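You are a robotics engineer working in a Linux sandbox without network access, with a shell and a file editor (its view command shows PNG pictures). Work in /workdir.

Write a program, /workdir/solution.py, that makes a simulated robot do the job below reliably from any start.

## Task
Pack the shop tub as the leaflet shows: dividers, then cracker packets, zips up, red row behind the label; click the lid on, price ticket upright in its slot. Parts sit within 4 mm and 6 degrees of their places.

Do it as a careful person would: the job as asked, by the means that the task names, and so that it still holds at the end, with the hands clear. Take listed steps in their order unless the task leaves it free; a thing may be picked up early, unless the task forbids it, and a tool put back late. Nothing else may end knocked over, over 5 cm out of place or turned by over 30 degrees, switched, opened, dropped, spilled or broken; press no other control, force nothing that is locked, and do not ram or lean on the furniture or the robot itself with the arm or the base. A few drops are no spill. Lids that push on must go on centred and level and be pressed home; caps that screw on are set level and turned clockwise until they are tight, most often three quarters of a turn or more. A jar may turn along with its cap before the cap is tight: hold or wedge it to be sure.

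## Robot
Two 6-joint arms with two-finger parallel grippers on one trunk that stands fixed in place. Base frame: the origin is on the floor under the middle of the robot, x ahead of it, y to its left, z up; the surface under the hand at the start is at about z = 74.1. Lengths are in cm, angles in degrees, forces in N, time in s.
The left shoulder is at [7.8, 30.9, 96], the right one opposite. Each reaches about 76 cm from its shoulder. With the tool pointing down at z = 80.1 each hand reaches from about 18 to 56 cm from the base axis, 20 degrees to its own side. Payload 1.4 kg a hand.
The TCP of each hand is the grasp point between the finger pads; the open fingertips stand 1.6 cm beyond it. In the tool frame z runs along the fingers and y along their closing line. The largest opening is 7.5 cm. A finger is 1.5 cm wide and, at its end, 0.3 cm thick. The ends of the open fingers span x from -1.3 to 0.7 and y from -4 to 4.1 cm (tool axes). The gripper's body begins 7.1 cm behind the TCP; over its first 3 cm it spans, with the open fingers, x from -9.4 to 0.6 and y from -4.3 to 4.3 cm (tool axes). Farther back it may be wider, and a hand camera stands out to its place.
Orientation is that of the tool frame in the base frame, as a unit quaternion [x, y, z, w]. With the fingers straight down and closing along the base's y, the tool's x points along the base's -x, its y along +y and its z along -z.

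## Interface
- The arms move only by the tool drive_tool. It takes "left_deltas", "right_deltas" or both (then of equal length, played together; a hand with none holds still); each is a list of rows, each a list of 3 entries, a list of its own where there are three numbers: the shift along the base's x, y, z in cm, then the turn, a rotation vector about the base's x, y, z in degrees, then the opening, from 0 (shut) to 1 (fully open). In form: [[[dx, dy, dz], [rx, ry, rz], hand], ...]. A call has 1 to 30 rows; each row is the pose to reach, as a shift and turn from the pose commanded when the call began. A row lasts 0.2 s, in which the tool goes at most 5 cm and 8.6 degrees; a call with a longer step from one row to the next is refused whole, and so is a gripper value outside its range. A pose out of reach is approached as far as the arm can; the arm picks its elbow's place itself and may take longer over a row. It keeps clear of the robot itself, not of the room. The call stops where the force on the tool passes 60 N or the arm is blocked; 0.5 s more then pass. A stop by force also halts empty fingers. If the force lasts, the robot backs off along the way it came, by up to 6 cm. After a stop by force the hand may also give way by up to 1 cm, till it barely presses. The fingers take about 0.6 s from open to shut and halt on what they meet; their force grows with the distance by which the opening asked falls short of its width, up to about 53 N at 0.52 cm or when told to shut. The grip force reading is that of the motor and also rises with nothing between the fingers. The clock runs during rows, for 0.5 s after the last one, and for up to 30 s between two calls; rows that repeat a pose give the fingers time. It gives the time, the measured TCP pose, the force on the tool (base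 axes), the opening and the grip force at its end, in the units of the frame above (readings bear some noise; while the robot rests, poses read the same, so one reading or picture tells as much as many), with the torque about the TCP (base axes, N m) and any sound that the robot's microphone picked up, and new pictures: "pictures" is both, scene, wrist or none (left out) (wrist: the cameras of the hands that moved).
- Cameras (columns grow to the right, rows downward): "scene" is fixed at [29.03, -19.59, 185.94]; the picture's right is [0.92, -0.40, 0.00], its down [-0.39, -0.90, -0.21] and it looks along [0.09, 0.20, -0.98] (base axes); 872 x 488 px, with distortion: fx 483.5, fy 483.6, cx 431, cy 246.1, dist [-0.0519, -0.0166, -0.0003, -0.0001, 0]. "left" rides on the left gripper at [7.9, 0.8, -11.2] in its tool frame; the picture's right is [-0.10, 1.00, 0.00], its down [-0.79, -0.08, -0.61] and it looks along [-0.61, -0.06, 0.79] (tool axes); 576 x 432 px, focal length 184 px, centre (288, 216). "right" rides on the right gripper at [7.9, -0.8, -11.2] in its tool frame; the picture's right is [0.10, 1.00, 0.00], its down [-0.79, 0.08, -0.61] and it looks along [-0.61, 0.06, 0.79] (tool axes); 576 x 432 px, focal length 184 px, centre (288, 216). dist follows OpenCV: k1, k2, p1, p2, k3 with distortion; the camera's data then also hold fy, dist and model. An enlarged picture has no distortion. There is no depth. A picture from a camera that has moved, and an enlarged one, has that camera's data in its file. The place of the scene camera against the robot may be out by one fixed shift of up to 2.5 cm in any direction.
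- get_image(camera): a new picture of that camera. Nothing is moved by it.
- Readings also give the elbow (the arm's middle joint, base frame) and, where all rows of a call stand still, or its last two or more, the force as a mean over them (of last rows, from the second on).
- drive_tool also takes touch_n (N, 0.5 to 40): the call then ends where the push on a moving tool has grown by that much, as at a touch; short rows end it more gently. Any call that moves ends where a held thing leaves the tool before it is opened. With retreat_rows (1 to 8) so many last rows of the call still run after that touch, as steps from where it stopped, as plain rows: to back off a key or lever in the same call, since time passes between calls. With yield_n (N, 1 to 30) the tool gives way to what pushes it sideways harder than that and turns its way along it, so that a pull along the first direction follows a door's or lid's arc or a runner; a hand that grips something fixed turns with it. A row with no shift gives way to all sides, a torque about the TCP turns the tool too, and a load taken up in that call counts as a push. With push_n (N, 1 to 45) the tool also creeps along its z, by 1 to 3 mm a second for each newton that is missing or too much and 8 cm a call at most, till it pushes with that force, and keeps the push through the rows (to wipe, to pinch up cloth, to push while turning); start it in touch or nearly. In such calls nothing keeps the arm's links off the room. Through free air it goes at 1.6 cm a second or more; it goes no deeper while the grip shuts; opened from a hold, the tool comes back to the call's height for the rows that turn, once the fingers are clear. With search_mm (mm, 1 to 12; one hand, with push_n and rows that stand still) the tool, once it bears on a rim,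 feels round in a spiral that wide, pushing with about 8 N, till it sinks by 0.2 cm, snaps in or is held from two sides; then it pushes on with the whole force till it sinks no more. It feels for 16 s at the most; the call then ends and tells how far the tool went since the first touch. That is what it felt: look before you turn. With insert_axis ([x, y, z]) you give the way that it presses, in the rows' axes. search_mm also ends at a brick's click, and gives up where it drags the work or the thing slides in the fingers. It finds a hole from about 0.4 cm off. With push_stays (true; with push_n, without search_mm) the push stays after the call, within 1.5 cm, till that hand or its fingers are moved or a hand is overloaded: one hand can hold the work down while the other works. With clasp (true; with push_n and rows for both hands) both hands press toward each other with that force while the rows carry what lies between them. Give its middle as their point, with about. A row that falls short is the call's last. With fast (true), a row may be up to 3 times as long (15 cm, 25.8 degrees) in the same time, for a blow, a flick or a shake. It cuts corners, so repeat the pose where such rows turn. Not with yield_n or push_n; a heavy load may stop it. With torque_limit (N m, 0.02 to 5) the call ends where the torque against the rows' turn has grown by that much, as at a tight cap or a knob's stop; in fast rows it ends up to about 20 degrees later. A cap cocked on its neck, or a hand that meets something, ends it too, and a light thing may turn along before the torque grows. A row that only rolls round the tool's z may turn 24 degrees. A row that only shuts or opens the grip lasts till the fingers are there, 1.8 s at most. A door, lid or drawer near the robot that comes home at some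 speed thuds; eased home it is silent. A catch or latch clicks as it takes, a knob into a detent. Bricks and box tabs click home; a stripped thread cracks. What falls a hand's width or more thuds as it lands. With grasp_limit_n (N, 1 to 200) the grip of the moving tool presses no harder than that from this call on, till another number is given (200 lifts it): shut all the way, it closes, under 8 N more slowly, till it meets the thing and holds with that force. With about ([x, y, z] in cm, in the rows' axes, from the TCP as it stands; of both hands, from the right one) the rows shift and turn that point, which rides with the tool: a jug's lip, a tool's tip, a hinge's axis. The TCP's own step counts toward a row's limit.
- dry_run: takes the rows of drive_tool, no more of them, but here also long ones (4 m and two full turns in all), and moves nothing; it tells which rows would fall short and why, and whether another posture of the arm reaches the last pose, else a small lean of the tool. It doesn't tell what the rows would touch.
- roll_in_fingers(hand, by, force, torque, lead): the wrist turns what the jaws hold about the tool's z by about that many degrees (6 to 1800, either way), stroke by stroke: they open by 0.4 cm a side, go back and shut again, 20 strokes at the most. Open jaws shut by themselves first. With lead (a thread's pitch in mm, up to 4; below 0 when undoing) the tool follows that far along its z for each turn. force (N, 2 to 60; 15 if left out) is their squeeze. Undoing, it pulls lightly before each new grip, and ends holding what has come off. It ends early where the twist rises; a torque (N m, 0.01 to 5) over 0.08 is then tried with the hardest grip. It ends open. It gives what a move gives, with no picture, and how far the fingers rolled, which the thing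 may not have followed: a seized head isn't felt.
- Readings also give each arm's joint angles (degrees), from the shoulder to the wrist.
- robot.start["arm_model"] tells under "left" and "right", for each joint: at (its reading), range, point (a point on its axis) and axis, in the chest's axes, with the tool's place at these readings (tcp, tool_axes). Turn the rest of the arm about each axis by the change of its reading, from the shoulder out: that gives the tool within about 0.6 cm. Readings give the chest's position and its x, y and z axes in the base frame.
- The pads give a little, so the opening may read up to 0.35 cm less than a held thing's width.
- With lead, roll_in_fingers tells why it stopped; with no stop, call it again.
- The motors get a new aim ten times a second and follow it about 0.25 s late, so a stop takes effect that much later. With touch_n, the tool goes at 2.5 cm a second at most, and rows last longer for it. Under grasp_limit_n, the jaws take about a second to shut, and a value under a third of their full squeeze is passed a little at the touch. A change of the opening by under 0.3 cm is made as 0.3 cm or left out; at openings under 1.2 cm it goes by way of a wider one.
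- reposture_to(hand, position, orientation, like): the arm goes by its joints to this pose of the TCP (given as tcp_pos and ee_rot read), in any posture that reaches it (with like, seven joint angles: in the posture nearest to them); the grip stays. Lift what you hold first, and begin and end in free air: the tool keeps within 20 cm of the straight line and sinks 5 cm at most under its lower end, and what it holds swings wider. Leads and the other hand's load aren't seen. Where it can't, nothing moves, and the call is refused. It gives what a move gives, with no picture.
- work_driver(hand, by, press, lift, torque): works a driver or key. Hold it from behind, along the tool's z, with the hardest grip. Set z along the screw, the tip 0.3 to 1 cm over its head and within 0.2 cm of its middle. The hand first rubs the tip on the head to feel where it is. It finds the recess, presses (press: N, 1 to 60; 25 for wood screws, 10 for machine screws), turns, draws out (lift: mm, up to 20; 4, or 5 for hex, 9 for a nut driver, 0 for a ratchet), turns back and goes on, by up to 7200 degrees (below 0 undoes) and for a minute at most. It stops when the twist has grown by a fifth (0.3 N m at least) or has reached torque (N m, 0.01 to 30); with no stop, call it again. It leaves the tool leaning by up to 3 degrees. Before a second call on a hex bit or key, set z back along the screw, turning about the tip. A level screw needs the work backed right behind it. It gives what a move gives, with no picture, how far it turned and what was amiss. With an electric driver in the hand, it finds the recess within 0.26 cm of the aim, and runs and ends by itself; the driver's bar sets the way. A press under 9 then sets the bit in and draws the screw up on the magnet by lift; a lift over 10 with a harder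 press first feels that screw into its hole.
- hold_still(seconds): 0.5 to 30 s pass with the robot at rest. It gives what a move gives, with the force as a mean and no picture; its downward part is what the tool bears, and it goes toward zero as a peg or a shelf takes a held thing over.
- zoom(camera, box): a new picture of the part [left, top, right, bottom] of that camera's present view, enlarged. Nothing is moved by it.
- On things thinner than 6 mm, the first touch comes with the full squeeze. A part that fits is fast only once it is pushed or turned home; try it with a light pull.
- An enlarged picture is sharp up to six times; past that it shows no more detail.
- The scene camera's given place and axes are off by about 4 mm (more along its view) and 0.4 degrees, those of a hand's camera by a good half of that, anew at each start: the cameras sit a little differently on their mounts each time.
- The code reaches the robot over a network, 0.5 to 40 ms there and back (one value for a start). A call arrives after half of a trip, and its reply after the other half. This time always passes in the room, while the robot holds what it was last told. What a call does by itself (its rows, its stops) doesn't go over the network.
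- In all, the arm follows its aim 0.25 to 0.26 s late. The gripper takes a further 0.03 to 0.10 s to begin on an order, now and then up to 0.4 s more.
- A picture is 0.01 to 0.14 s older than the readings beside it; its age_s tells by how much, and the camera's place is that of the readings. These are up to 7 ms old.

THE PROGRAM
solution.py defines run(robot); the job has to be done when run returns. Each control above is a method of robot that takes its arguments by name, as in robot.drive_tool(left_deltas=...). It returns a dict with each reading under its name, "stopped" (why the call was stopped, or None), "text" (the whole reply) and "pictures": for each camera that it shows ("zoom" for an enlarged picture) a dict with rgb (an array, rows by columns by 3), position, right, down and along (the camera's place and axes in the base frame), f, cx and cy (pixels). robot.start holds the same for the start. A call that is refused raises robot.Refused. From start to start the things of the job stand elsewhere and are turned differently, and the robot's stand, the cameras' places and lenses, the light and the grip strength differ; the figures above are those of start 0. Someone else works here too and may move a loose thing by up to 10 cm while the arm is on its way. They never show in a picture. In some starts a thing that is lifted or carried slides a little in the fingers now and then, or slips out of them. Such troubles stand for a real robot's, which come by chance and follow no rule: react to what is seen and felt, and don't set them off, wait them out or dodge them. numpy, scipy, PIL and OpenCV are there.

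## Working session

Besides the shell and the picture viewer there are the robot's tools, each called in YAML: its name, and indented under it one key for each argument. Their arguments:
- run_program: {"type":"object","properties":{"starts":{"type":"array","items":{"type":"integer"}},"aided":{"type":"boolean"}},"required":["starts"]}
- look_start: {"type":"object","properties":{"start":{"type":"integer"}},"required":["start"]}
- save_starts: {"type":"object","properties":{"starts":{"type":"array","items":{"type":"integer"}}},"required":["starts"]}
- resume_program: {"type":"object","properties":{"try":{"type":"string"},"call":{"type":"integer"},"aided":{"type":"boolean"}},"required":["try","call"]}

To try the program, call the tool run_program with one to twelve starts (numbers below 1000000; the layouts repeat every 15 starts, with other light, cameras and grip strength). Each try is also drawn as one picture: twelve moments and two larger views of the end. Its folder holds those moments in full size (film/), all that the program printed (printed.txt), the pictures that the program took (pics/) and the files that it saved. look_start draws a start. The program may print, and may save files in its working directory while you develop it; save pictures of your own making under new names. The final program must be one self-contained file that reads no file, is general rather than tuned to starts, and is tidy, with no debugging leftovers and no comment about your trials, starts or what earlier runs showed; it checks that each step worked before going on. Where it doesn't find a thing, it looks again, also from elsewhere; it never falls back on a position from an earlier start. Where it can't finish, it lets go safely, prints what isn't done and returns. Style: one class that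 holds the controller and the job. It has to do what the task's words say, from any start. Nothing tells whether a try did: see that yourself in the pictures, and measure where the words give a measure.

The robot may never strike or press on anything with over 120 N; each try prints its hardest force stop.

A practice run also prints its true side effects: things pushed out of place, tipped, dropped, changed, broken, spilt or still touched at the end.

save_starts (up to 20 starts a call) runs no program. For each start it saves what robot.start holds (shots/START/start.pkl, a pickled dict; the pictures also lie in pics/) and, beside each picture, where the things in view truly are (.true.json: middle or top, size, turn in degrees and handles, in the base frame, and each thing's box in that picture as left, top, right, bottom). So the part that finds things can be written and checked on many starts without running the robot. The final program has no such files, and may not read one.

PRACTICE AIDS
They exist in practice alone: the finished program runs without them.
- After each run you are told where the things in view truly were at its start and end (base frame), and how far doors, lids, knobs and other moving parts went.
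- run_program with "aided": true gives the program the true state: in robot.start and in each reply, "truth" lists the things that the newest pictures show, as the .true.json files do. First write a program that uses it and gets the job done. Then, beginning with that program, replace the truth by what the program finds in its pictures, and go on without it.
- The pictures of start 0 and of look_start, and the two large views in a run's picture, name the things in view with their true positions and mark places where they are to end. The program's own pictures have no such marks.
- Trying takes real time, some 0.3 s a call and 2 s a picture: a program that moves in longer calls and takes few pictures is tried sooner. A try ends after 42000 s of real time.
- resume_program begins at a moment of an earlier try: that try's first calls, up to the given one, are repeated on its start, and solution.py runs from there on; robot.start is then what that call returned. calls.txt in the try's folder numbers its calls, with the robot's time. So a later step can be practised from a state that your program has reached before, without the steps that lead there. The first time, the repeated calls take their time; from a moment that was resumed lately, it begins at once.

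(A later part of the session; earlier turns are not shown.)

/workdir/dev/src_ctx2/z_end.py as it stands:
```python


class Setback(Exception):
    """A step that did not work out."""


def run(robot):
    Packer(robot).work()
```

```bash
cd /workdir && sed -n 1,430p src/e_job.py
```

```text
    # ------------------------------------------------------------ survey

    def prepare_job(self):
        def upright(length, width, height):
            return -length, length, -width, width, 0, height

        def plate(name, make, length, height):
            return self.new_thing(name, make(), upright(length, PLATE.half, height), enough=.5, arm=self.left,
                                  shapes=(make(), make(False)), wrinkled=False, post=SIDE_POST,
                                  bite=-.3, opening=2.1, widths=(EMPTY, .3), release=1.2, squeeze=200, rolls=9)

        def packet(shape):
            return self.new_thing('packet', shape, upright(PACKET.width, PACKET.half, PACKET.height), enough=.5,
                                  arm=self.right, shapes=(shape, shape), wrinkled=True, post=FRONT_POST,
                                  bite=1., opening=2.4, widths=(-1, .28), release=1., squeeze=12, rolls=6)

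        self.tub = self.new_thing('tub', tub_model(), upright(TUB.length, TUB.width, TUB.height), enough=.55)
        self.rack = self.new_thing('rack', rack_model(), (-RACK.length, RACK.length, -8.4, 5.9, 0, RACK.height),
                                   [(0, RACK.pitch), (1.5, 0)], enough=.45)
        self.tray = self.new_thing('tray', tray_model(), upright(10.45, 8.85, TRAY.height),
                                   [(0, TRAY.row), (TRAY.pitch, 0)], enough=.42)
        self.lid = self.new_thing('lid', lid_model(), upright(LID.length, LID.width, LID.top), arm=self.left,
                                  shapes=[lid_model()] * 2, wrinkled=False, post=SIDE_POST,
                                  bite=.1, opening=3., widths=(1., 2.1), release=2.6, squeeze=200, rolls=21)
        self.ticket = plate('ticket', ticket_model, TICKET.width, TICKET.height)
        self.shorts = [plate('short divider', short_model, PLATE.short, PLATE.height) for _ in range(2)]
        self.longs = [plate('long divider', long_model, PLATE.long, PLATE.height) for _ in range(3)]
        self.packets = [packet(packet_model()) for _ in range(12)]
        for slot, part in enumerate([self.ticket, *self.shorts, *self.longs], -3):
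            part.home = self.rack, shift(0, slot * RACK.pitch, RACK.foot)
            self.assume(part, *part.home, sigmas(.05, .3))
        for k, part in enumerate(self.packets):
            part.home = self.tray, shift((k % 3 - 1) * TRAY.pitch, (k // 3 - 1.5) * TRAY.row, TRAY.foot)
            part.settled = False
            self.assume(part, *part.home, sigmas(.1, 1.))
        for thing in (self.tub, self.rack, self.tray, self.lid):
            self.assume_standing(thing, shift(-100, 0))
            thing.origin = None
        self.site = None

    def other(self, arm):
        return self.left if arm is self.right else self.right

    def parts_of(self, stand):
        return [part for part in self.things if part.parent is stand]

    def near(self, thing, pose, length, angle):
        return (np.abs(untwist(inverse(pose) @ self.pose(thing))) < sigmas(length, angle)).all()

    def park(self, arm, post=SIDE_POST):
        """Takes a hand out of the other's way, to where its camera overlooks the packing place."""
        x, y, z, yaw, pitch = post
        pose = shift(x, y * arm.side, z) @ tool(yaw * arm.side, pitch)
        if np.linalg.norm(self.pose(arm)[:3, 3] - pose[:3, 3]) > 3:
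            self.travel(arm, pose, None if self.carried(arm) else 1.2)

    def discover(self, arm, thing, middle, extent, yaws=np.arange(-145, -34, 6.)):
        """Finds a thing somewhere round middle, from one lookout after another."""
        for aside, yaw, pitch, distance in ((0, 0, 20, 42), (8, 20, 25, 38), (-8, -20, 25, 38), (0, 0, 40, 42)):
            point = np.array([middle[0] - 3, middle[1] + aside, ORIGIN[2]])
            poses = (self.vantage(arm, point, self.bearing(arm, point) / 2 + yaw, pitch + more, 0, distance + more / 2)
                     for more in range(0, 31, 5))
            if self.lookout(arm, poses) and self.find(arm, thing, middle, extent, yaws):
                return
        raise Setback('the %s was not found' % thing.name)

    def overlook(self, arm, pose, yaw, pitch, roll, distance):
        """Takes a camera over a place, from the side that yaw gives, leaning as the reach asks."""
        point = apply(pose, (0, -1, 3))
        bearing = self.bearing(arm, point)
        poses = (self.vantage(arm, point, bearing + yaw, pitch + more * np.cos(yaw * DEG),
                              roll - more * np.sin(yaw * DEG), distance + more / 4) for more in range(0, 31, 5))
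        return self.lookout(arm, poses)

    def calibrate(self, arm, thing):
        """Looks at a thing from several sides, which brings out the arm's hidden errors."""
        for side in ((0, 25, 0, 30), (60, 10, -15, 27), (0, 15, 15, 28), (-65, 10, 20, 28), (-20, 35, -15, 36)):
            if self.overlook(arm, self.pose(thing), *side):
                self.locate(arm, thing)

    def sample_tints(self, view):
        """The colour that shines through each packet's shoulder, and on how many px it shows."""
        u, w = np.mgrid[-1.6:1.7:.15, 5.4:7.3:.15].reshape(2, -1)
        picture, samples = np.log(cv2.GaussianBlur(view.rgb, (0, 0), 1.5) + 5), np.zeros((12, 3))
        for sample, packet in zip(samples, self.packets):
            pose = inverse(self.eye(view.arm)) @ self.pose(packet)
            eye = inverse(pose)[:3, 3] - (0, 0, 6.5)
            points = apply(pose, np.c_[u, np.sign(eye[1]) * np.minimum((8.3 - w) / 2.4, .9), w])
            spots = project(view, points)
            clear = ((spots > 2) & (spots < np.array(picture.shape[1::-1]) - 3)).all(1)
            self.cover(view, packet)
            for cover, blocks in view.covers:
                clear &= ~hidden(apply(inverse(cover), points), inverse(cover)[:3, 3], blocks + (-.2, .2))
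            if clear.sum() > 20:
                red, green, blue = picture[tuple(spots[clear].round().astype(int).T[::-1])].T
                facing = max(abs(eye[1]) / np.linalg.norm(eye) - .15, 0)
                sample[:] = np.mean(red - green), np.mean(blue - green), clear.mean() * facing
        return samples

    def sort_packets(self):
        """Tells the packets' colours, three of each, from as many looks as it takes to be sure."""
        arm, tray, names = self.right, self.tray, np.repeat(list(COLOURS), 3)
        wanted = np.array([COLOURS[name] for name in names])
        wanted -= wanted.mean(0)
        looks, doubt = [], 1.
        for yaw, pitch, distance in ((0, 25, 34), (-20, 15, 32), (20, 35, 36), (25, 15, 30), (-25, 30, 34)):
            facing = heading(self.pose(tray)) + 90 - self.bearing(arm, self.pose(tray)[:3, 3])
            if self.overlook(arm, self.pose(tray), facing + yaw, pitch, 0, distance):
                self.locate(arm, tray)
                shoulders = [apply(self.pose(packet), (0, 0, 7)) for packet in self.packets]
                looks.append(self.sample_tints(self.photograph(arm, shoulders, 3.)))
            if len(looks) < 3:
                continue
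            samples, weights, tints = np.array(looks)[..., :2], np.array(looks)[..., 2:] + 1e-6, np.zeros((12, 2))
            for _ in range(8):
                casts = ((samples - tints) * weights).sum(1, keepdims=True) / weights.sum(1, keepdims=True)
                tints = ((samples - casts) * weights).sum(0) / weights.sum(0)
            tints = (tints - tints.mean(0)) * wanted.std() / tints.std(0).mean()
            costs = np.square(tints[:, None] - wanted).sum(2)
            rows, chosen = linear_sum_assignment(costs)
            doubt = costs[rows, chosen].sum() / np.square(wanted).sum()
            for packet, name in zip(self.packets, names[chosen]):
                packet.name = name + ' packet'
            if (names[costs.argmin(1)] == names[chosen]).all() and weights.sum(0).min() > .2:
                break
        if doubt > .4:
            raise Setback('the packets\' colours could not be told')

    def survey(self):
        for arm in self.arms:
            self.park(arm)
        self.discover(self.right, self.tray, (50, -27), (14, 22))
        self.calibrate(self.right, self.tray)
        self.sort_packets()
        self.park(self.right)
        self.discover(self.left, self.rack, (50, 32), (16, 24))
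        self.calibrate(self.left, self.rack)
        self.discover(self.left, self.lid, (70, 35), (17, 21))
        self.discover(self.left, self.tub, (55, 0), (12, 20))
        self.seek(self.right, self.tub)

    def seek(self, arm, thing):
        """Searches for a thing round its last known place, first without moving."""
        pose = self.pose(thing)
        around = pose[:2, 3], (12, 12), heading(pose) + SWING
        if not self.find(arm, thing, *around):
            self.park(self.other(arm))
            self.discover(arm, thing, *around)

    def locate(self, arm, thing, *beside):
        """Looks at a standing thing again, and at those beside; searches for it if it is no longer where it was."""
        view = self.photograph(arm, self.extent(thing, *beside))
        if not self.track(view, thing):
            return self.seek(arm, thing)
        for other in beside:
            self.track(view, other)

    # ------------------------------------------------------------ shifting things on the table

    def approach(self, arm, stand, choose, rise, opening):
        """Hovers over the grasp that choose() gives in the frame of stand, until a look confirms it."""
        for _ in range(5):
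            grasp = choose()
            if grasp is None:
                raise OutOfReach('the %s is out of reach' % stand.name)
            before = self.pose(stand) @ grasp
            self.travel(arm, self.above(arm, before, rise), opening)
            hover = self.pose(arm)
            self.locate(arm, stand)
            moved = untwist(inverse(before) @ self.pose(stand) @ grasp) / sigmas(1, 6)
            stayed = np.linalg.norm(self.pose(arm)[:3, 3] - hover[:3, 3]) < 1.5
            if np.linalg.norm(moved) < 1 and stayed and self.reaches(arm, self.pose(stand) @ grasp):
                return grasp
        raise Setback('the %s does not stay in its place' % stand.name)

    def descend(self, arm, target, touch=12):
        """Comes down on a pose from straight above; returns by how much it was stopped short."""
        over = shift(z=2.5) @ target
        self.glide(arm, over if self.reaches(arm, over) else self.above(arm, target, 2.5))
        for _ in range(3):
            self.glide(arm, target, touch_n=touch)
            short = self.pose(arm)[2, 3] - target[2, 3]
            if short > -.15 and (short < .3 or arm.force[2] > 4):
                break
        return short

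    def berth(self, stand, *poses):
        """How far a stand would stay from the other things on its way through the poses."""
        points = box_points(stand.hull)
        way = [blend(a, b, part) for a, b in zip(poses, poses[1:]) for part in np.linspace(.15, 1, 7)] or poses
        return self.room(np.vstack([apply(pose, points) for pose in way]), stand, *self.parts_of(stand)).min()

    def detours(self, stand, goal):
        """Poses by way of which a stand may slide to goal, those that keep clear of the other things first."""
        start = self.pose(stand)
        ahead, aside = (goal - start)[:2, 3]
        poses = [blend(start, goal, .5), shift(y=aside) @ start, shift(ahead) @ start]
        poses += [shift(x, y) @ blend(start, goal, part) for part in (0, .5) for x in (-3, -7) for y in (0, -3, 3)]
        return sorted(poses, key=lambda pose: -min(self.berth(stand, start, pose, goal), 1.5))

    def first_grip(self, arm, stand, grasps, opening, *poses):
        """The first grasp that the arm reaches with the stand at each pose, clear of the other things."""
        probes, own = self.probes(arm, opening), self.parts_of(stand) if stand is self.tub else []
        for grasp in grasps:
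            if (all(self.reaches(arm, pose @ grasp, shift(z=1.5) @ pose @ grasp) for pose in poses)
                    and self.headroom(apply(poses[0] @ grasp, probes), stand, *own) > .15):
                return grasp
        return None

    def slide(self, arm, stand, goal, grasps, opening):
        """Takes a stand by a wall and slides it to goal, round whatever is in the way."""
        self.park(self.other(arm))
        grasp = self.approach(arm, stand, lambda: self.first_grip(arm, stand, grasps, opening, self.pose(stand), goal),
                              max(12 - grasps[0][2, 3], 5), opening)
        start = self.pose(stand)
        stand.origin = start if stand.origin is None else stand.origin
        if self.descend(arm, start @ grasp) > .5:
            self.lift(arm, 3, 7)
            return
        detour = next((pose for pose in self.detours(stand, goal) if self.reaches(arm, pose @ grasp)), start)
        self.set_grip(arm, 0, grasp_limit_n=30)
        with suppress(Setback):
            self.glide(arm, *(shift(z=.3) @ pose @ grasp for pose in (start, detour, goal)), goal @ grasp, pace=1.)
        self.set_grip(arm, opening)
        self.assume_standing(stand, self.pose(arm) @ inverse(grasp), 1., 6.)
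        self.lift(arm, 3, 9)
        self.locate(arm, stand)

    def slide_tub(self, goal):
        """Slides the tub by an end wall or by its lid's ridge, with the hand that stands more upright there."""
        tub, options = self.tub, []
        aside, depth = (-.5, -.3) if any(part.wrinkled for part in self.parts_of(tub)) else (0, .7)
        for arm in self.arms:
            grasps = [shift(-arm.side * (TUB.length - .1), v, TUB.height - depth) @ tool(90, pitch)
                      for pitch in range(15, 51, 5) for v in (aside, aside - TUB.row)]
            if self.lid.parent is tub:
                grasps = [shift(z=LID.seat + LID.top) @ tool(flip, pitch) for pitch in (15, 30) for flip in (0, 180)]
            grasp = self.first_grip(arm, tub, grasps, 2.6, shift(1.) @ self.pose(tub), goal)
            if grasp is not None and not self.carried(arm):
                options.append((grasp[2, 2], arm, grasps))
        if not options:
            raise OutOfReach('the tub is out of reach')
        _, arm, grasps = min(options, key=lambda option: option[0])
        self.slide(arm, tub, goal, grasps, 2.6)
        self.locate(self.other(arm), tub)

    def fetch_tub(self):
        """Brings the tub to a place where both hands reach all of it."""
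        if self.site is None:
            self.site = max((on_table(x, y) @ turn(W, -90) for x in (37, 35.5, 34) for y in (-1, 1, -3)),
                            key=lambda pose: min(self.berth(self.tub, pose), 3.5))
        for _ in range(4):
            if self.near(self.tub, self.site, 1.5, 7):
                return
            with suppress(OutOfReach):
                self.slide_tub(self.site)
        raise Setback('the tub could not be brought to the packing place')

    def slide_tray(self, goal):
        """Slides the tray by the front wall of an empty pocket."""
        pockets = [packet.home[1] for packet in self.packets if packet.parent is not self.tray]
        grasps = [pocket @ shift(u, -1.38, TRAY.height - TRAY.foot - .2) @ tool(flip, pitch)
                  for pocket in pockets for flip, u in ((180, 1.5), (0, -1.5), (0, 0)) for pitch in (15, 25)]
        self.slide(self.right, self.tray, goal, grasps, 1.8)

    def bring_tray(self, packet):
        """Slides the tray as little as it takes to have all its packets within reach, or at least this one."""
        tray, start = self.tray, self.pose(self.tray)
        moves = sorted(product(range(-14, 1, 2), range(-10, 5, 2), (0, -12, 12)),
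                       key=lambda move: np.linalg.norm(np.multiply(move, (1, 1.5, .4))))
        goals = [shift(x, y) @ start @ turn(W, angle) for x, y, angle in moves[1:]]
        for wanted, spare in ((self.parts_of(tray), 2.), ([packet], 1.)):
            for goal in goals:
                if (self.berth(tray, goal) > 1.5 and self.berth(tray, start, self.detours(tray, goal)[0], goal) > 1
                        and all(self.least_roll(part, shift(spare) @ goal @ part.base) <= part.rolls
                                for part in wanted[::-1])):
                    return self.slide_tray(goal)
        raise Setback('the %s cannot be brought within reach' % packet.name)

    def slide_rack(self, goal):
        """Slides the rack by a pair of bars from which the divider is gone."""
        grasps = [shift(0, v, RACK.height + .8) @ tool(flip, pitch, out * roll) for roll in (0, 5, 10, 15)
                  for v in (2 * RACK.pitch, 0) for pitch in (15, 25) for flip, out in ((0, 1), (180, -1))]
        self.slide(self.left, self.rack, goal, grasps, 2.1)

    def drag(self, arm, spot, way):
        """Presses the fingertip down from a spot and draws it along; returns the shift that it made."""
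        self.glide(arm, spot @ shift(z=-1.5), spot, pace=.8)
        self.press(arm, 3)
        start = self.pose(arm)
        self.glide(arm, shift(*way) @ start, pace=.6, wait=1, push_n=3, insert_axis=[0, 0, -1])
        end = self.pose(arm)
        self.glide(arm, end @ shift(z=-1), pace=.6)
        walled_in = self.room(end[None, :3, 3])[0] < -1
        self.lift(arm, *(10, 11) if walled_in else (2, 7))
        return shift(*(end - start)[:2, 3])

    def drag_lid(self, way, spots, opening, tilts):
        """Draws the lid over the table, with the lower fingertip pressed down from one of the spots."""
        arm, lid = self.left, self.lid
        grasps = [shift(*spot) @ tool(flip, pitch, out * tilt) @ shift(0, -out * opening / 2, -TIP) for tilt in tilts
                  for spot in spots for pitch in (15, 25, 5, 35) for flip, out in ((0, 1), (180, -1))]

        def choose():
            return self.first_grip(arm, lid, grasps, opening, self.pose(lid), shift(*way) @ self.pose(lid))

        grasp = self.approach(arm, lid, choose, 4., opening)
        self.assume_standing(lid, self.drag(arm, self.pose(lid) @ grasp, way) @ self.pose(lid), 1.2, 7.)
        self.locate(arm, lid)

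    def bring_lid(self):
        """Draws the lid in until its ridge can be taken, and the rack too where that is in the way."""
        lid, arm = self.lid, self.left
        behind_ridge = 10, [(0, 1.5, LID.top + .5)], 0., range(10, 46, 5)
        in_slot = 6, [(u, .35, LID.top + .5) for u in (0, -2, 2)], 1.55, (54, 58, 62)
        hooks = behind_ridge, in_slot, (6, [(0, -4.5, LID.height + .7)], 0., (45, 50, 55, 60))
        for _ in range(10):
            pose = self.pose(lid)
            inward = -self.outward(arm, pose)
            ways = np.arange(0, 26.)
            rolls = [self.least_roll(lid, shift(*way * inward) @ pose) for way in ways]
            free = next((way - 1 for way in ways[1:] if self.berth(lid, shift(*way * inward) @ pose) < 1.2), ways[-1])
            enough, easy = (next((way for way, roll in zip(ways, rolls) if roll <= most), ways[-1])
                            for most in (lid.rolls - 3, 6))
            if rolls[0] <= 9 or (rolls[0] <= lid.rolls and free < 3):
                return
            if free < enough:
                self.slide_rack(shift(*min(easy - free + 1, 12) * inward) @ self.pose(self.rack))
                continue
            for most, *hook in hooks:
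                with suppress(OutOfReach):
                    self.drag_lid(min(easy, free, most) * inward, *hook)
                    break
        raise Setback('the lid could not be drawn within reach')

    # ------------------------------------------------------------ taking and setting parts

    def grasps(self, part, pose):
        """The reachable grasps on the top of a part at this pose, those with the least roll first."""
        arm, top = part.arm, shift(z=part.hull[2, 1] + part.bite)
        for roll in range(0, part.rolls + 1, 3):
            for flip in (0, 180)[::arm.side]:
                outward = np.sign((pose @ tool(flip))[:3, 1] @ self.outward(arm, pose))
                for pitch in (15, 20, 25, 10):
                    grasp = top @ tool(flip, pitch, outward * roll)
                    if (self.reaches(arm, pose @ grasp, shift(z=2) @ pose @ grasp)
                            and self.raised(arm, pose @ grasp, 7) is not None):
                        yield roll, grasp, top @ tool(flip, pitch)

    def least_roll(self, part, pose):
        return next(self.grasps(part, pose), (90,))[0]

    def facing(self, arm, pose, grasp):
        """The way round, of the two that look alike, in which an arm can hold a part at a pose."""
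        return next((half for half in (np.eye(4), turn(W, 180)) if self.reaches(arm, pose @ half @ grasp)), None)

    def seize(self, arm, part, grasp, squeeze, widths):
        """Shuts the fingers on a part; opens them again unless they halt within the widths."""
        opening = arm.width
        try:
            self.set_grip(arm, 0, grasp_limit_n=squeeze)
        except Slipped:  # drawn out of the other hand
            self.set_grip(arm, 0)
        if not widths[0] < arm.width < widths[1]:
            self.set_grip(arm, opening)
            return False
        part.grasp, part.settled = grasp, False
        self.assume(part, arm, inverse(grasp), np.zeros(6))
        self.loosen(part, sigmas((.3, .05, .25), (4, 4, 1) if part.fallen else (.7, 1.2, .7)), grasp)
        return True

    def take(self, part, hover):
        """Takes a standing part by its top, in a way that lets the arm bring it to hover in the tub's frame."""
        arm, stand = part.arm, part.parent or part

        def choose():
            for _, grasp, held in self.grasps(part, self.pose(part)):
                if self.facing(arm, shift(.7) @ self.pose(self.tub) @ hover, held) is not None:
                    part.grasp = held
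                    return inverse(self.pose(stand)) @ self.pose(part) @ grasp
            return None

        self.park(self.other(arm), part.post)
        for _ in range(2):
            grasp = self.approach(arm, stand, choose, 5., 1.5 if stand is self.tub else part.opening)
            part.source = self.pose(part)
            taken = (self.descend(arm, self.pose(stand) @ grasp) < .45
                     and self.seize(arm, part, part.grasp, part.squeeze, part.widths))
            self.lift(arm, *(10, 11) if stand is self.tub else (3, 7))
            if taken:
                return
        raise (Setback if stand is part else Slipped)('the %s could not be taken' % part.name)

    def miss(self, part, goal):
        """How far a part is from goal in the tub's frame: at its foot, or at its middle once it is let go."""
        middle = shift(z=part.hull[2, 1] / 2 * (not self.is_arm(part.parent)))
        return np.abs(untwist(inverse(self.pose(self.tub) @ goal @ middle) @ self.pose(part) @ middle))

    def inspect(self, arm, part):
        """Looks at the tub and at a part that the arm is setting into it; returns how many cameras saw the part."""
        seen = 0
        for eye in (self.other(arm), arm):
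            view = self.photograph(eye, self.extent(self.tub, part), 1.)
            self.track(view, self.tub)
            if not part.wrinkled or self.height(self.pose(part)) > TUB.height - 1:
                seen += self.track(view, part)
        return seen

    def sight(self, arm, part):
        """Finds a held part over the tub. A zip is too thin to be felt, so a packet has to be seen."""
        for needed in (1, 2, 2):
            if self.inspect(arm, part) >= needed:
                return
            self.loosen(part, sigmas(.6, 4), part.grasp)
        if part.wrinkled:
            self.assume(part, None, inverse(on_table()) @ part.source, np.zeros(6))
            raise Slipped('the %s has not come with the hand' % part.name)

    def bring(self, part, goal, **options):
        return self.glide(part.parent, self.pose(self.tub) @ goal @ inverse(self.in_hand(part)), **options)

    def carry(self, part, hover):
        """Carries a held part to hover in the tub's frame; returns the way round that it faces."""
        arm, tub = part.parent, self.tub
        for _ in range(4):
            self.park(self.other(arm), part.post)
            before, grasp = self.pose(tub), inverse(self.in_hand(part))
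            half = self.facing(arm, before @ hover, grasp)
            if half is None:
```

```bash
cd /workdir && sed -n 431,850p src/e_job.py; cat src/z_end.py
```

```text
                self.site = NEAR_SITE
            else:
                self.travel(arm, before @ hover @ half @ grasp)
            self.locate(self.other(arm), tub, part)
            if half is not None and np.linalg.norm((self.pose(tub) - before)[:2, 3]) < 1.5:
                return half
            self.fetch_tub()
        raise Setback('the %s could not be brought over the tub' % part.name)

    def lower(self, part, place, stages, slack):
        """Lowers a held part, setting it right at each stage; tells whether it got to its place."""
        for halt in stages:
            for _ in range(4):
                self.bring(part, place @ halt.offset, touch_n=8)
                (self.sight if halt is stages[0] else self.inspect)(part.parent, part)
                miss = self.miss(part, place @ halt.offset)
                if miss[2] > .7:
                    return False
                if (miss < halt.tolerance).all():
                    break
        self.bring(part, place, touch_n=8, pace=.4)
        return (self.miss(part, place) < slack).all()

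    def let_go(self, part, place):
        arm = part.parent
        self.relax(arm)
        self.set_grip(arm, part.release)
        self.assume(part, self.tub, place, sigmas((.15, .1, .3), (1.5, 2, 1)))
        self.lift(arm, 5, 8)
        self.inspect(arm, part)

    def insert(self, part, place, stages, slack, fasten=lambda arm: True):
        """Sets a part into its place in the tub's frame; where it is stopped, it tries a little aside."""
        hover = shift(z=.5) @ place @ stages[0].offset
        for _ in range(8):
            try:
                if part.fallen and self.recover(part, place, shift(.7) @ NEAR_SITE @ hover, slack):
                    return
                if not self.is_arm(part.parent):
                    self.take(part, hover)
                goal = place @ self.carry(part, hover)
                aside = turn(W, 137.5 * part.stops)[:3, 0] * np.sqrt(part.stops / 3) * stages[1].tolerance[:3]
                if self.lower(part, goal @ shift(*aside), stages, slack) and fasten(part.parent):
                    self.let_go(part, goal)
                    if (self.miss(part, goal) < slack).all():
                        return
                else:
                    self.relax(part.parent)
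                    self.bring(part, goal @ stages[0].offset)
                    self.jolt(part)
                    part.stops, part.post = part.stops + 1, FRONT_POST if part.post == SIDE_POST else SIDE_POST
            except Slipped:
                self.lose(part)
        raise Setback('the %s does not go into its place' % part.name)

    # ------------------------------------------------------------ parts that have fallen

    def lose(self, part):
        part.fallen, part.shape, part.source = True, part.shapes[1], self.pose(part)
        self.assume_standing(part, shift(-100, 0))

    def look_round(self, arm, part, middle, extent, distance):
        """Pairs of pictures of a place from all sides, each with its camera's pose and what may hide the part."""
        place, views = shift(middle[0], middle[1] + 1, middle[2] - 3), []
        corners = middle + box_points([(-extent, extent), (-extent, extent), (-3, 3)])
        corners = corners[np.hypot(*(corners - middle).T[:2]) < 1.1 * extent]
        self.park(self.other(arm))
        for yaw, pitch, roll in ((65, 10, -20), (20, -12, 0), (0, 22, 0), (-75, 0, 12)):
            if not self.overlook(arm, place, yaw, pitch, roll, distance):
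                continue
            for aside in (0, 3.5):
                self.glide(arm, shift(*-aside * self.outward(arm, self.pose(arm))) @ self.pose(arm), pace=1.2)
                view = self.photograph(arm, corners)
                for stand in (self.tray, self.rack, self.tub):
                    self.track(view, stand)
                self.cover(view, part)
                view.eye = self.eye(arm)
                views.append(view)
        return views

    def hunt(self, part):
        """Searches for a part round where it was last known, then farther off; a closer look settles each find."""
        last = apply(part.source, part.hull.mean(1))
        places = [(np.r_[last[:2] + aside, ORIGIN[2] + 3], 15)
                  for aside in ((0, 0), (12, 0), (-6, 14), (-6, -14), (14, 20), (14, -20))]
        for middle, wide in (places[0], (last - 2 * W, 6), *places[1:]):
            for extent, distance, enough in ((wide, 34, .55), (8.5, 27, .8)):
                self.assume_standing(part, shift(-100, 0))
                arm = part.arm if abs(middle[1]) < 10 else self.left if middle[1] > 0 else self.right
                found = self.make_out(self.look_round(arm, part, middle, extent, distance), part, middle, extent)
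                middle = apply(found.pose, part.hull.mean(1))
                if found.merit < enough:
                    break
            else:
                part.source = found.pose
                return self.assume(part, None, inverse(on_table()) @ found.pose, sigmas(.12, 1.2))
        raise Setback('the %s has fallen and was not found' % part.name)

    def holds(self, part):
        """The ways to take a part that lies anyhow: by its top, by its faces at another side, or by two sides."""
        length, half, height = part.hull[:, 1]
        top, openings = shift(z=height + part.bite), (part.opening - .4, part.widths[1] + .8)
        for narrow, pitch, flip, roll in product((0, 1), (15, 25, 5, -8), (0, 180), (0, -10, 10, -20, 20)):
            yield Record(grasp=top @ tool(flip, pitch, roll), held=top @ tool(flip, pitch), opening=openings[narrow],
                         widths=part.widths, squeeze=part.squeeze, top=True, flat=False,
                         cost=narrow / 2 + abs(roll) / 25 + abs(pitch - 15) / 60)
        if part is self.lid:
            return
        spots = [(u, w, np.sign(u) * 90) for u in (-length, length) for w in (.27 * height, .5 * height)]
        spots += [(u, 0, 180) for u in ((0, 1.5 - length, length - 1.5) if length > 4 else (0,))]
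        for (u, w, angle), flip, pitch in product(spots, (0, 180), range(-45, 46, 15)):
            grasp = shift(u, 0, w) @ turn(V, angle) @ shift(z=-.3) @ tool(flip, pitch)
            yield Record(grasp=grasp, held=grasp, opening=half + 1.8, widths=(max(half - .1, EMPTY), 2 * half + .4),
                         squeeze=part.squeeze, top=False, flat=False, cost=1 + abs(pitch) / 90)
        if length > 4:
            yaw, width, spots = 0, height, [(u, 0, height / 2) for u in (-4.4, 4.4)]
        else:
            yaw, width, spots = 90, 2 * length, [(0, 0, height * share) for share in (.42, .25, .58)]
        rolls = (0, -12, 12) if part.wrinkled else (0,)
        for spot, side, flip, pitch, roll in product(spots, (-90, 90), (0, 180), range(-30, 46, 15), rolls):
            dip = 0 if part.wrinkled else max(np.sin(pitch * DEG) * TIP_CORNERS)
            face = shift(*spot) @ turn(U, side) @ turn(W, yaw) @ shift(z=dip - .65 * half)
            grasp = face @ tool(flip, pitch, roll) @ shift(z=-TIP)
            yield Record(grasp=grasp, held=grasp, opening=width + 1., widths=(width - 1.2, width + .6),
                         squeeze=20 if length > 4 else 4, top=False, flat=not part.wrinkled,
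                         cost=1.2 + abs(pitch) / 60 + abs(roll) / 30)

    def risk(self, part, target, opening):
        """How much a hand at target would crowd the table and the other things, or shut on them."""
        points = apply(target @ shift(z=-.6), hand_points(opening, .5))
        room = np.minimum(self.room(points, part, exact=True), points[:, 2] - ORIGIN[2])
        between = apply(target, box_points([TIP_CORNERS, (-.4 * opening, .4 * opening), (0, TIP - .5)], .2))
        return np.maximum(.3 - room, 0).sum() + 30 * (self.room(between, part, exact=True) < 0).any() * (opening > 0)

    def safest(self, part, holds, suits):
        """The hold that is least risky, counting it as a risk if it does not suit: the risk, the arm, the hold."""
        pose, best = self.pose(part), (np.inf, np.inf, None, None)
        for hold, arm in product(sorted(holds, key=lambda hold: hold.cost), self.arms):
            target = pose @ hold.grasp
            if (hold.cost < best[0] and target[2, 2] < -.55 and self.reaches(arm, target, target @ shift(z=-4))
                    and self.reaches(arm, shift(*self.outward(arm, pose) + 2 * W) @ target)):
                risk = self.risk(part, target, hold.opening)
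                if hold.cost + risk < best[0] and not suits(arm, hold):
                    risk += 6
                if hold.cost + risk < best[0]:
                    best = hold.cost + risk, risk, arm, hold
        return best[1:]

    def make_room(self, part):
        """Slides a stand away from a part that has fallen on the table beside it; tells whether there was one."""
        points = apply(self.pose(part), box_points(part.hull, 1.))
        feet = points[points[:, 2] < ORIGIN[2] + .6]

        def gap(stand, pose, spots):
            local = apply(inverse(pose), spots)[:, :2]
            return np.maximum(stand.hull[:2, 0] - local, local - stand.hull[:2, 1]).max(1).min(initial=4.)

        ways = sorted(product(range(-6, 5, 2), range(-6, 7, 2)), key=np.linalg.norm)
        for stand, slide in ((self.tub, self.slide_tub), (self.tray, self.slide_tray), (self.rack, self.slide_rack)):
            start = self.pose(stand)
            goals = [shift(*way) @ start for way in ways]
            goal = max(goals, key=lambda goal: gap(stand, goal, points) - 9 * (self.berth(stand, goal) < 1))
            if len(feet) and gap(stand, start, feet) > -1 and gap(stand, goal, points) > gap(stand, start, points) + 1:
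                with suppress(OutOfReach):
                    slide(goal)
                    return True
        return False

    def nudge(self, part):
        """Draws a fallen part by a fingertip to where it is easier to take; tells whether there is such a place."""
        pose, way = self.pose(part), ZERO
        points, middle = apply(pose, box_points(part.hull, 1.)), apply(pose, part.hull.mean(1))

        def cramp(way):
            far = min(np.hypot(*(middle + way - arm.chain.points[0])[:2]) for arm in self.arms) - 45
            room = self.room(points + way + 3 * W, part, exact=True)
            return np.square(np.maximum(3 - room, 0)).mean() + max(far, 0) / 10

        def suits(arm, tip):
            ends = [shift(*share * way) @ pose @ tip.grasp for share in (.5, 1)]
            return self.reaches(arm, *ends) and all(self.risk(part, end, 0) < 1.5 for end in ends)

        for _ in range(14):
            way = min((way + (x, y, 0) for x, y in product((0, -.5, .5), repeat=2)), key=cramp)
        if np.linalg.norm(way) < .9:
            return False
        back = -way / np.linalg.norm(way)
        spots = (apply(pose, np.unique(box_points(part.hull * [[1], [0], [1]], 2.), axis=0)) + middle) / 2
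        spots = [(spot + (part.hull[1, 1] + .6) * W, 1 + np.linalg.norm(spot - middle + back) / 2) for spot in spots]
        if points[:, 2].min() < ORIGIN[2] + .6:
            behind = middle + (((points - middle) @ back).max() + 1.5) * back
            spots.append((np.r_[behind[:2], ORIGIN[2] + 1], 0))
        tips = [Record(grasp=inverse(pose) @ shift(*spot) @ tool(yaw, pitch) @ shift(z=-TIP), opening=0.,
                       cost=cost + pitch / 100 + tool(yaw)[:3, 0] @ back / 4)
                for spot, cost in spots for yaw in range(-120, 121, 30) for pitch in (5, 30, 45)]
        risk, arm, tip = self.safest(part, tips, suits)
        if risk < 1.5:
            self.close_in(arm, part, tip)
            part.source = self.drag(arm, self.pose(part) @ tip.grasp, way) @ pose
        return risk < 1.5

    def close_in(self, arm, part, hold):
        """Brings a hand to just short of its hold on a fallen part, looking on the way."""
        self.park(self.other(arm))
        self.travel(arm, self.above(arm, self.pose(part) @ hold.grasp @ shift(z=-4), 7), hold.opening)
        for back in (4, 2):
            view = self.photograph(arm, self.extent(part), 5.)
            for thing in (self.tray, self.rack, self.tub, part):
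                self.track(view, thing)
            self.glide(arm, self.pose(part) @ hold.grasp @ shift(z=-back), touch_n=10)

    def pick_up(self, arm, part, hold):
        self.close_in(arm, part, hold)
        self.track(self.photograph(arm, self.extent(part)), part)
        target = self.pose(part) @ hold.grasp
        self.glide(arm, target @ shift(z=-1.2), target, touch_n=8, pace=.4)
        if hold.flat and abs(self.pose(part)[2, 1]) > .99:
            self.press(arm, 4, 16)
        if (inverse(target) @ self.pose(arm))[2, 3] > -.6:
            self.seize(arm, part, hold.held, hold.squeeze, hold.widths)
        self.lift(arm, 10, 11)

    def meeting(self, part, giver, held, openings, hover):
        """Where the other hand best takes a held part by its top: the joints' margin, the part's pose, the grasp."""
        taker, options = self.other(giver), [(-1, None, None)]
        holding = apply(held, np.vstack([hand_points(opening) for opening in openings]))
        taking = hand_points(part.opening)
        needed = np.where(taking[:, 2] > -2, .4, 1.9) + .3 * len(openings)
        top = shift(z=part.hull[2, 1] + part.bite)
        grasps = [top @ tool(flip, pitch) for pitch in (15, 25, 5) for flip in (0, 180)]
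        grasps = [grasp for grasp in grasps if (cdist(holding, apply(grasp, taking)) > needed).all()
                  and self.facing(taker, hover, grasp) is not None]

        def ease(arm, pose):
            if apply(pose, (-4.4, 0, -20))[1] * arm.side < 7 or pose[2, 2] > .2:
                return -1
            sets = [self.joints_for(arm, pose @ shift(z=-back)) for back in (0, 8)]
            return min(-1 if joints is None else np.abs(arm.limits.T - joints).min() for joints in sets)

        for quaternion in np.random.default_rng(0).normal(size=(1500 * bool(grasps), 4)):
            pose = frame(from_quaternion(quaternion), (44, 0, ORIGIN[2] + 23)) @ shift(*-part.hull.mean(1))
            giving = ease(giver, pose @ held)
            options += [(min(giving, ease(taker, pose @ grasp)), pose, grasp) for grasp in grasps if giving > 0]
        return max(options, key=lambda option: option[0])

    def hand_over(self, part, hover):
        """Passes a part to the other hand, which takes it by its top; tells whether that worked."""
        giver, taker, width = part.parent, self.other(part.parent), part.parent.width
        for _ in range(4):
            _, pose, grasp = self.meeting(part, giver, inverse(self.in_hand(part)), [width], hover)
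            if pose is None:
                break
            self.park(taker)
            self.travel(giver, pose @ inverse(self.in_hand(part)))
            self.travel(taker, self.pose(part) @ grasp @ shift(z=-8), part.opening)
            for back in (5, 2.5, 0):
                for arm in (giver, taker):
                    self.track(self.photograph(arm, self.extent(part)), part)
                self.glide(taker, *(self.pose(part) @ grasp @ shift(z=-depth) for depth in (back + 2, back)), pace=.6)
            taken = self.seize(taker, part, grasp, part.squeeze, (part.widths[0], .8))
            if taken:
                self.set_grip(giver, width + 1.4)
            free = giver if taken else taker
            self.glide(free, self.pose(free) @ shift(z=-7), pace=1.)
            if taken:
                return True
            self.jolt(part)
        return False

    def set_down(self, arm):
        """Lays what a hand holds on the freest spot of the table."""
        part = self.carried(arm)
        if part is None:
            return
        probes = self.probes(arm, arm.width + 1.5)
        hand = frame(part.source[:3, :3]) @ shift(*-part.hull.mean(1)) @ inverse(self.in_hand(part))
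        hand = shift(z=-apply(hand, probes)[:, 2].min()) @ hand
        body = apply(self.in_hand(part), box_points(part.hull))
        targets = [on_table(x, y) @ turn(W, yaw) @ hand
                   for yaw, x, y in product((0, -45, 45, -90, 90), (32, 40, 48), range(-18, 25, 6))]
        target = max(targets, key=lambda pose: (self.reaches(arm, pose, shift(z=4) @ pose),
                                                self.room(apply(pose, probes)).min() > 1.5,
                                                self.room(apply(pose, body)).min()))
        self.park(self.other(arm))
        self.travel(arm, self.above(arm, target, 6))
        self.descend(arm, target, 6)
        self.set_grip(arm, arm.width + 1.5)
        self.lose(part)
        self.lift(arm, 4, 10)

    def recover(self, part, place, hover, slack):
        """Gets a fallen part into a hand that can bring it to hover; tells whether it has fallen into its place."""
        def suits(arm, hold):
            if hold.top:
                return self.facing(arm, hover, hold.held) is not None
            return self.meeting(part, arm, hold.held, hold.widths, hover)[0] > 5

        holds = list(self.holds(part))
        for count in range(8):
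            if self.is_arm(part.parent):
                if np.isclose(part.grasp[2, 3], part.hull[2, 1] + part.bite) or self.hand_over(part, hover):
                    part.fallen, part.shape = False, part.shapes[0]
                    self.fetch_tub()
                    return False
                self.set_down(part.parent)
            self.hunt(part)
            for goal in (place, place @ turn(W, 180)):
                if (self.miss(part, goal) < slack).all() and part is not self.lid:
                    part.fallen, part.shape = False, part.shapes[0]
                    self.assume(part, self.tub, goal, sigmas(.15, 1.5))
                    return True
            risk, arm, hold = self.safest(part, holds, suits)
            if risk > 1.5 and count < 5 and (self.make_room(part) or (risk > 8 or count % 2) and self.nudge(part)):
                continue
            if risk < 25:
                hold.cost += .7
                self.pick_up(arm, part, hold)
        raise Setback('the %s has fallen and could not be picked up' % part.name)

    # ------------------------------------------------------------ the job

    def set_divider(self, plate, place):
        stages = [stage(TUB.height + .5, (.12, .2, .4), (2, 1.2, 1.5)),
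                  stage(PLATE.height + .7, (.1, .1, .4), (2, 1, 1)), stage(.6, (.3, .25, .4), (3, 2, 2))]
        self.insert(plate, place, stages, sigmas((.35, .35, .3), (5, 2.5, 3)))

    def set_packet(self, colour, number, place):
        packet = [packet for packet in self.packets if packet.name.startswith(colour)][number]
        if packet.parent is self.tray and self.least_roll(packet, shift(.5) @ self.pose(packet)) > packet.rolls:
            self.bring_tray(packet)
        stages = [stage(TUB.height + .5, (.2, .2, .5), (2, 2, 3)),
                  stage(PLATE.height + .7, (.12, .25, .4), (2, 1.5, 3)), stage(.8, (.4, .4, .5), (3, 3, 4))]
        self.insert(packet, place, stages, sigmas((.4, .4, .4), (5, 5, 6)))

    def click(self, arm):
        """Presses the lid harder and harder until it is heard to snap on."""
        for force in (15, 25, 35, 45, 45):
            if 'snap' not in self.heard:
                self.press(arm, force, 12)
        self.relax(arm, 3.5)
        self.loosen(self.tub, sigmas((.8, .8, 0), (0, 0, 3)))
        return 'snap' in self.heard

    def close_lid(self):
        lid, tub = self.lid, self.tub
        if lid.parent is None and not lid.fallen:
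            self.park(self.right)
            self.discover(self.left, lid, self.pose(lid)[:2, 3], (12, 12), heading(self.pose(lid)) + SWING)
            self.bring_lid()
        self.heard = ''
        stages = [stage(2.5, (.2, .2, .5), 1.5), stage(.9, (.1, .1, .25), (.8, .6, .5))]
        self.insert(lid, shift(z=LID.seat), stages, sigmas((.7, .7, .4), (5, 5, 3)), self.click)
        self.things = [thing for thing in self.things if thing is not lid]
        tub.shape, tub.hull[2, 1] = placed(lid.shape, shift(z=LID.seat), tub.hull), LID.seat + LID.top
        self.loosen(tub, sigmas((.2, .2, .12), (.1, .1, .5)))

    def set_ticket(self):
        """Dips one corner into the slot and brings it up to the slot's end, so that the other corner fits in."""
        depth = LID.top - LID.floor
        stages = [stage(depth + 1.2, (.2, .2, .4), (2, 1.5, 1.5)),
                  stage(depth + .75, (.12, .08, .2), (2, 1.5, .8), -.3, 8),
                  stage(depth - .25, (.5, .25, .2), (3, 4, 1.5), .2, 8), stage(.4, (.3, .25, .4), 3)]
        self.insert(self.ticket, shift(z=LID.seat + LID.floor), stages, sigmas((.35, .35, .35), (5, 4, 4)))

    def put_back(self, stand, move):
        for _ in range(3):
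            if stand.origin is None or self.near(stand, stand.origin, 2, 15):
                return
            move(stand.origin)
        raise Setback('the %s is not back in its place' % stand.name)

    def steps(self):
        floor = shift(z=TUB.floor)
        yield 'finding the things', self.survey
        yield 'fetching the tub', self.fetch_tub
        for plate, u in zip(self.shorts, (TUB.groove, -TUB.groove)):
            yield 'short divider', partial(self.set_divider, plate, floor @ shift(u) @ turn(W, 90))
        for plate, v in zip(self.longs, (TUB.row, 0, -TUB.row)):
            yield 'long divider', partial(self.set_divider, plate, floor @ shift(0, v))
        for row, colour in enumerate(COLOURS):
            for number in range(3):
                place = floor @ shift((1 - number) * TUB.cell, (row - 1.5) * TUB.row)
                yield colour + ' packet', partial(self.set_packet, colour, number, place)
        yield 'tray back in its place', partial(self.put_back, self.tray, self.slide_tray)
        yield 'lid', self.close_lid
        yield 'ticket', self.set_ticket
        yield 'rack back in its place', partial(self.put_back, self.rack, self.slide_rack)
        for arm in self.arms:
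            yield arm.name + ' hand clear', partial(self.park, arm)

    def attempt(self, step):
        """Does a step, afresh after a setback; returns the last setback if it never worked."""
        for _ in range(3):
            try:
                return step()
            except (Setback, self.robot.Refused) as trouble:
                setback = trouble
        return setback

    def give_up(self):
        for arm in self.arms:
            for move in (partial(self.lift, straight=5, rise=10), self.set_down, self.park):
                with suppress(Setback, self.robot.Refused):
                    move(arm)

    def work(self):
        steps = list(self.steps())
        for count, (_, step) in enumerate(steps):
            setback = self.attempt(step)
            if setback is not None:
                self.give_up()
                print('Stopped: %s. Not done: %s.' % (setback, ', '.join(name for name, _ in steps[count:])))
                return
        print('The tub is packed, its lid is on and the ticket stands in its slot.')


class Setback(Exception):
    """A step that did not work out."""


class OutOfReach(Setback):
    """A thing stands where the hand cannot take it."""


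class Slipped(Setback):
    """A thing has left the fingers."""


def run(robot):
    Packer(robot).work()
```

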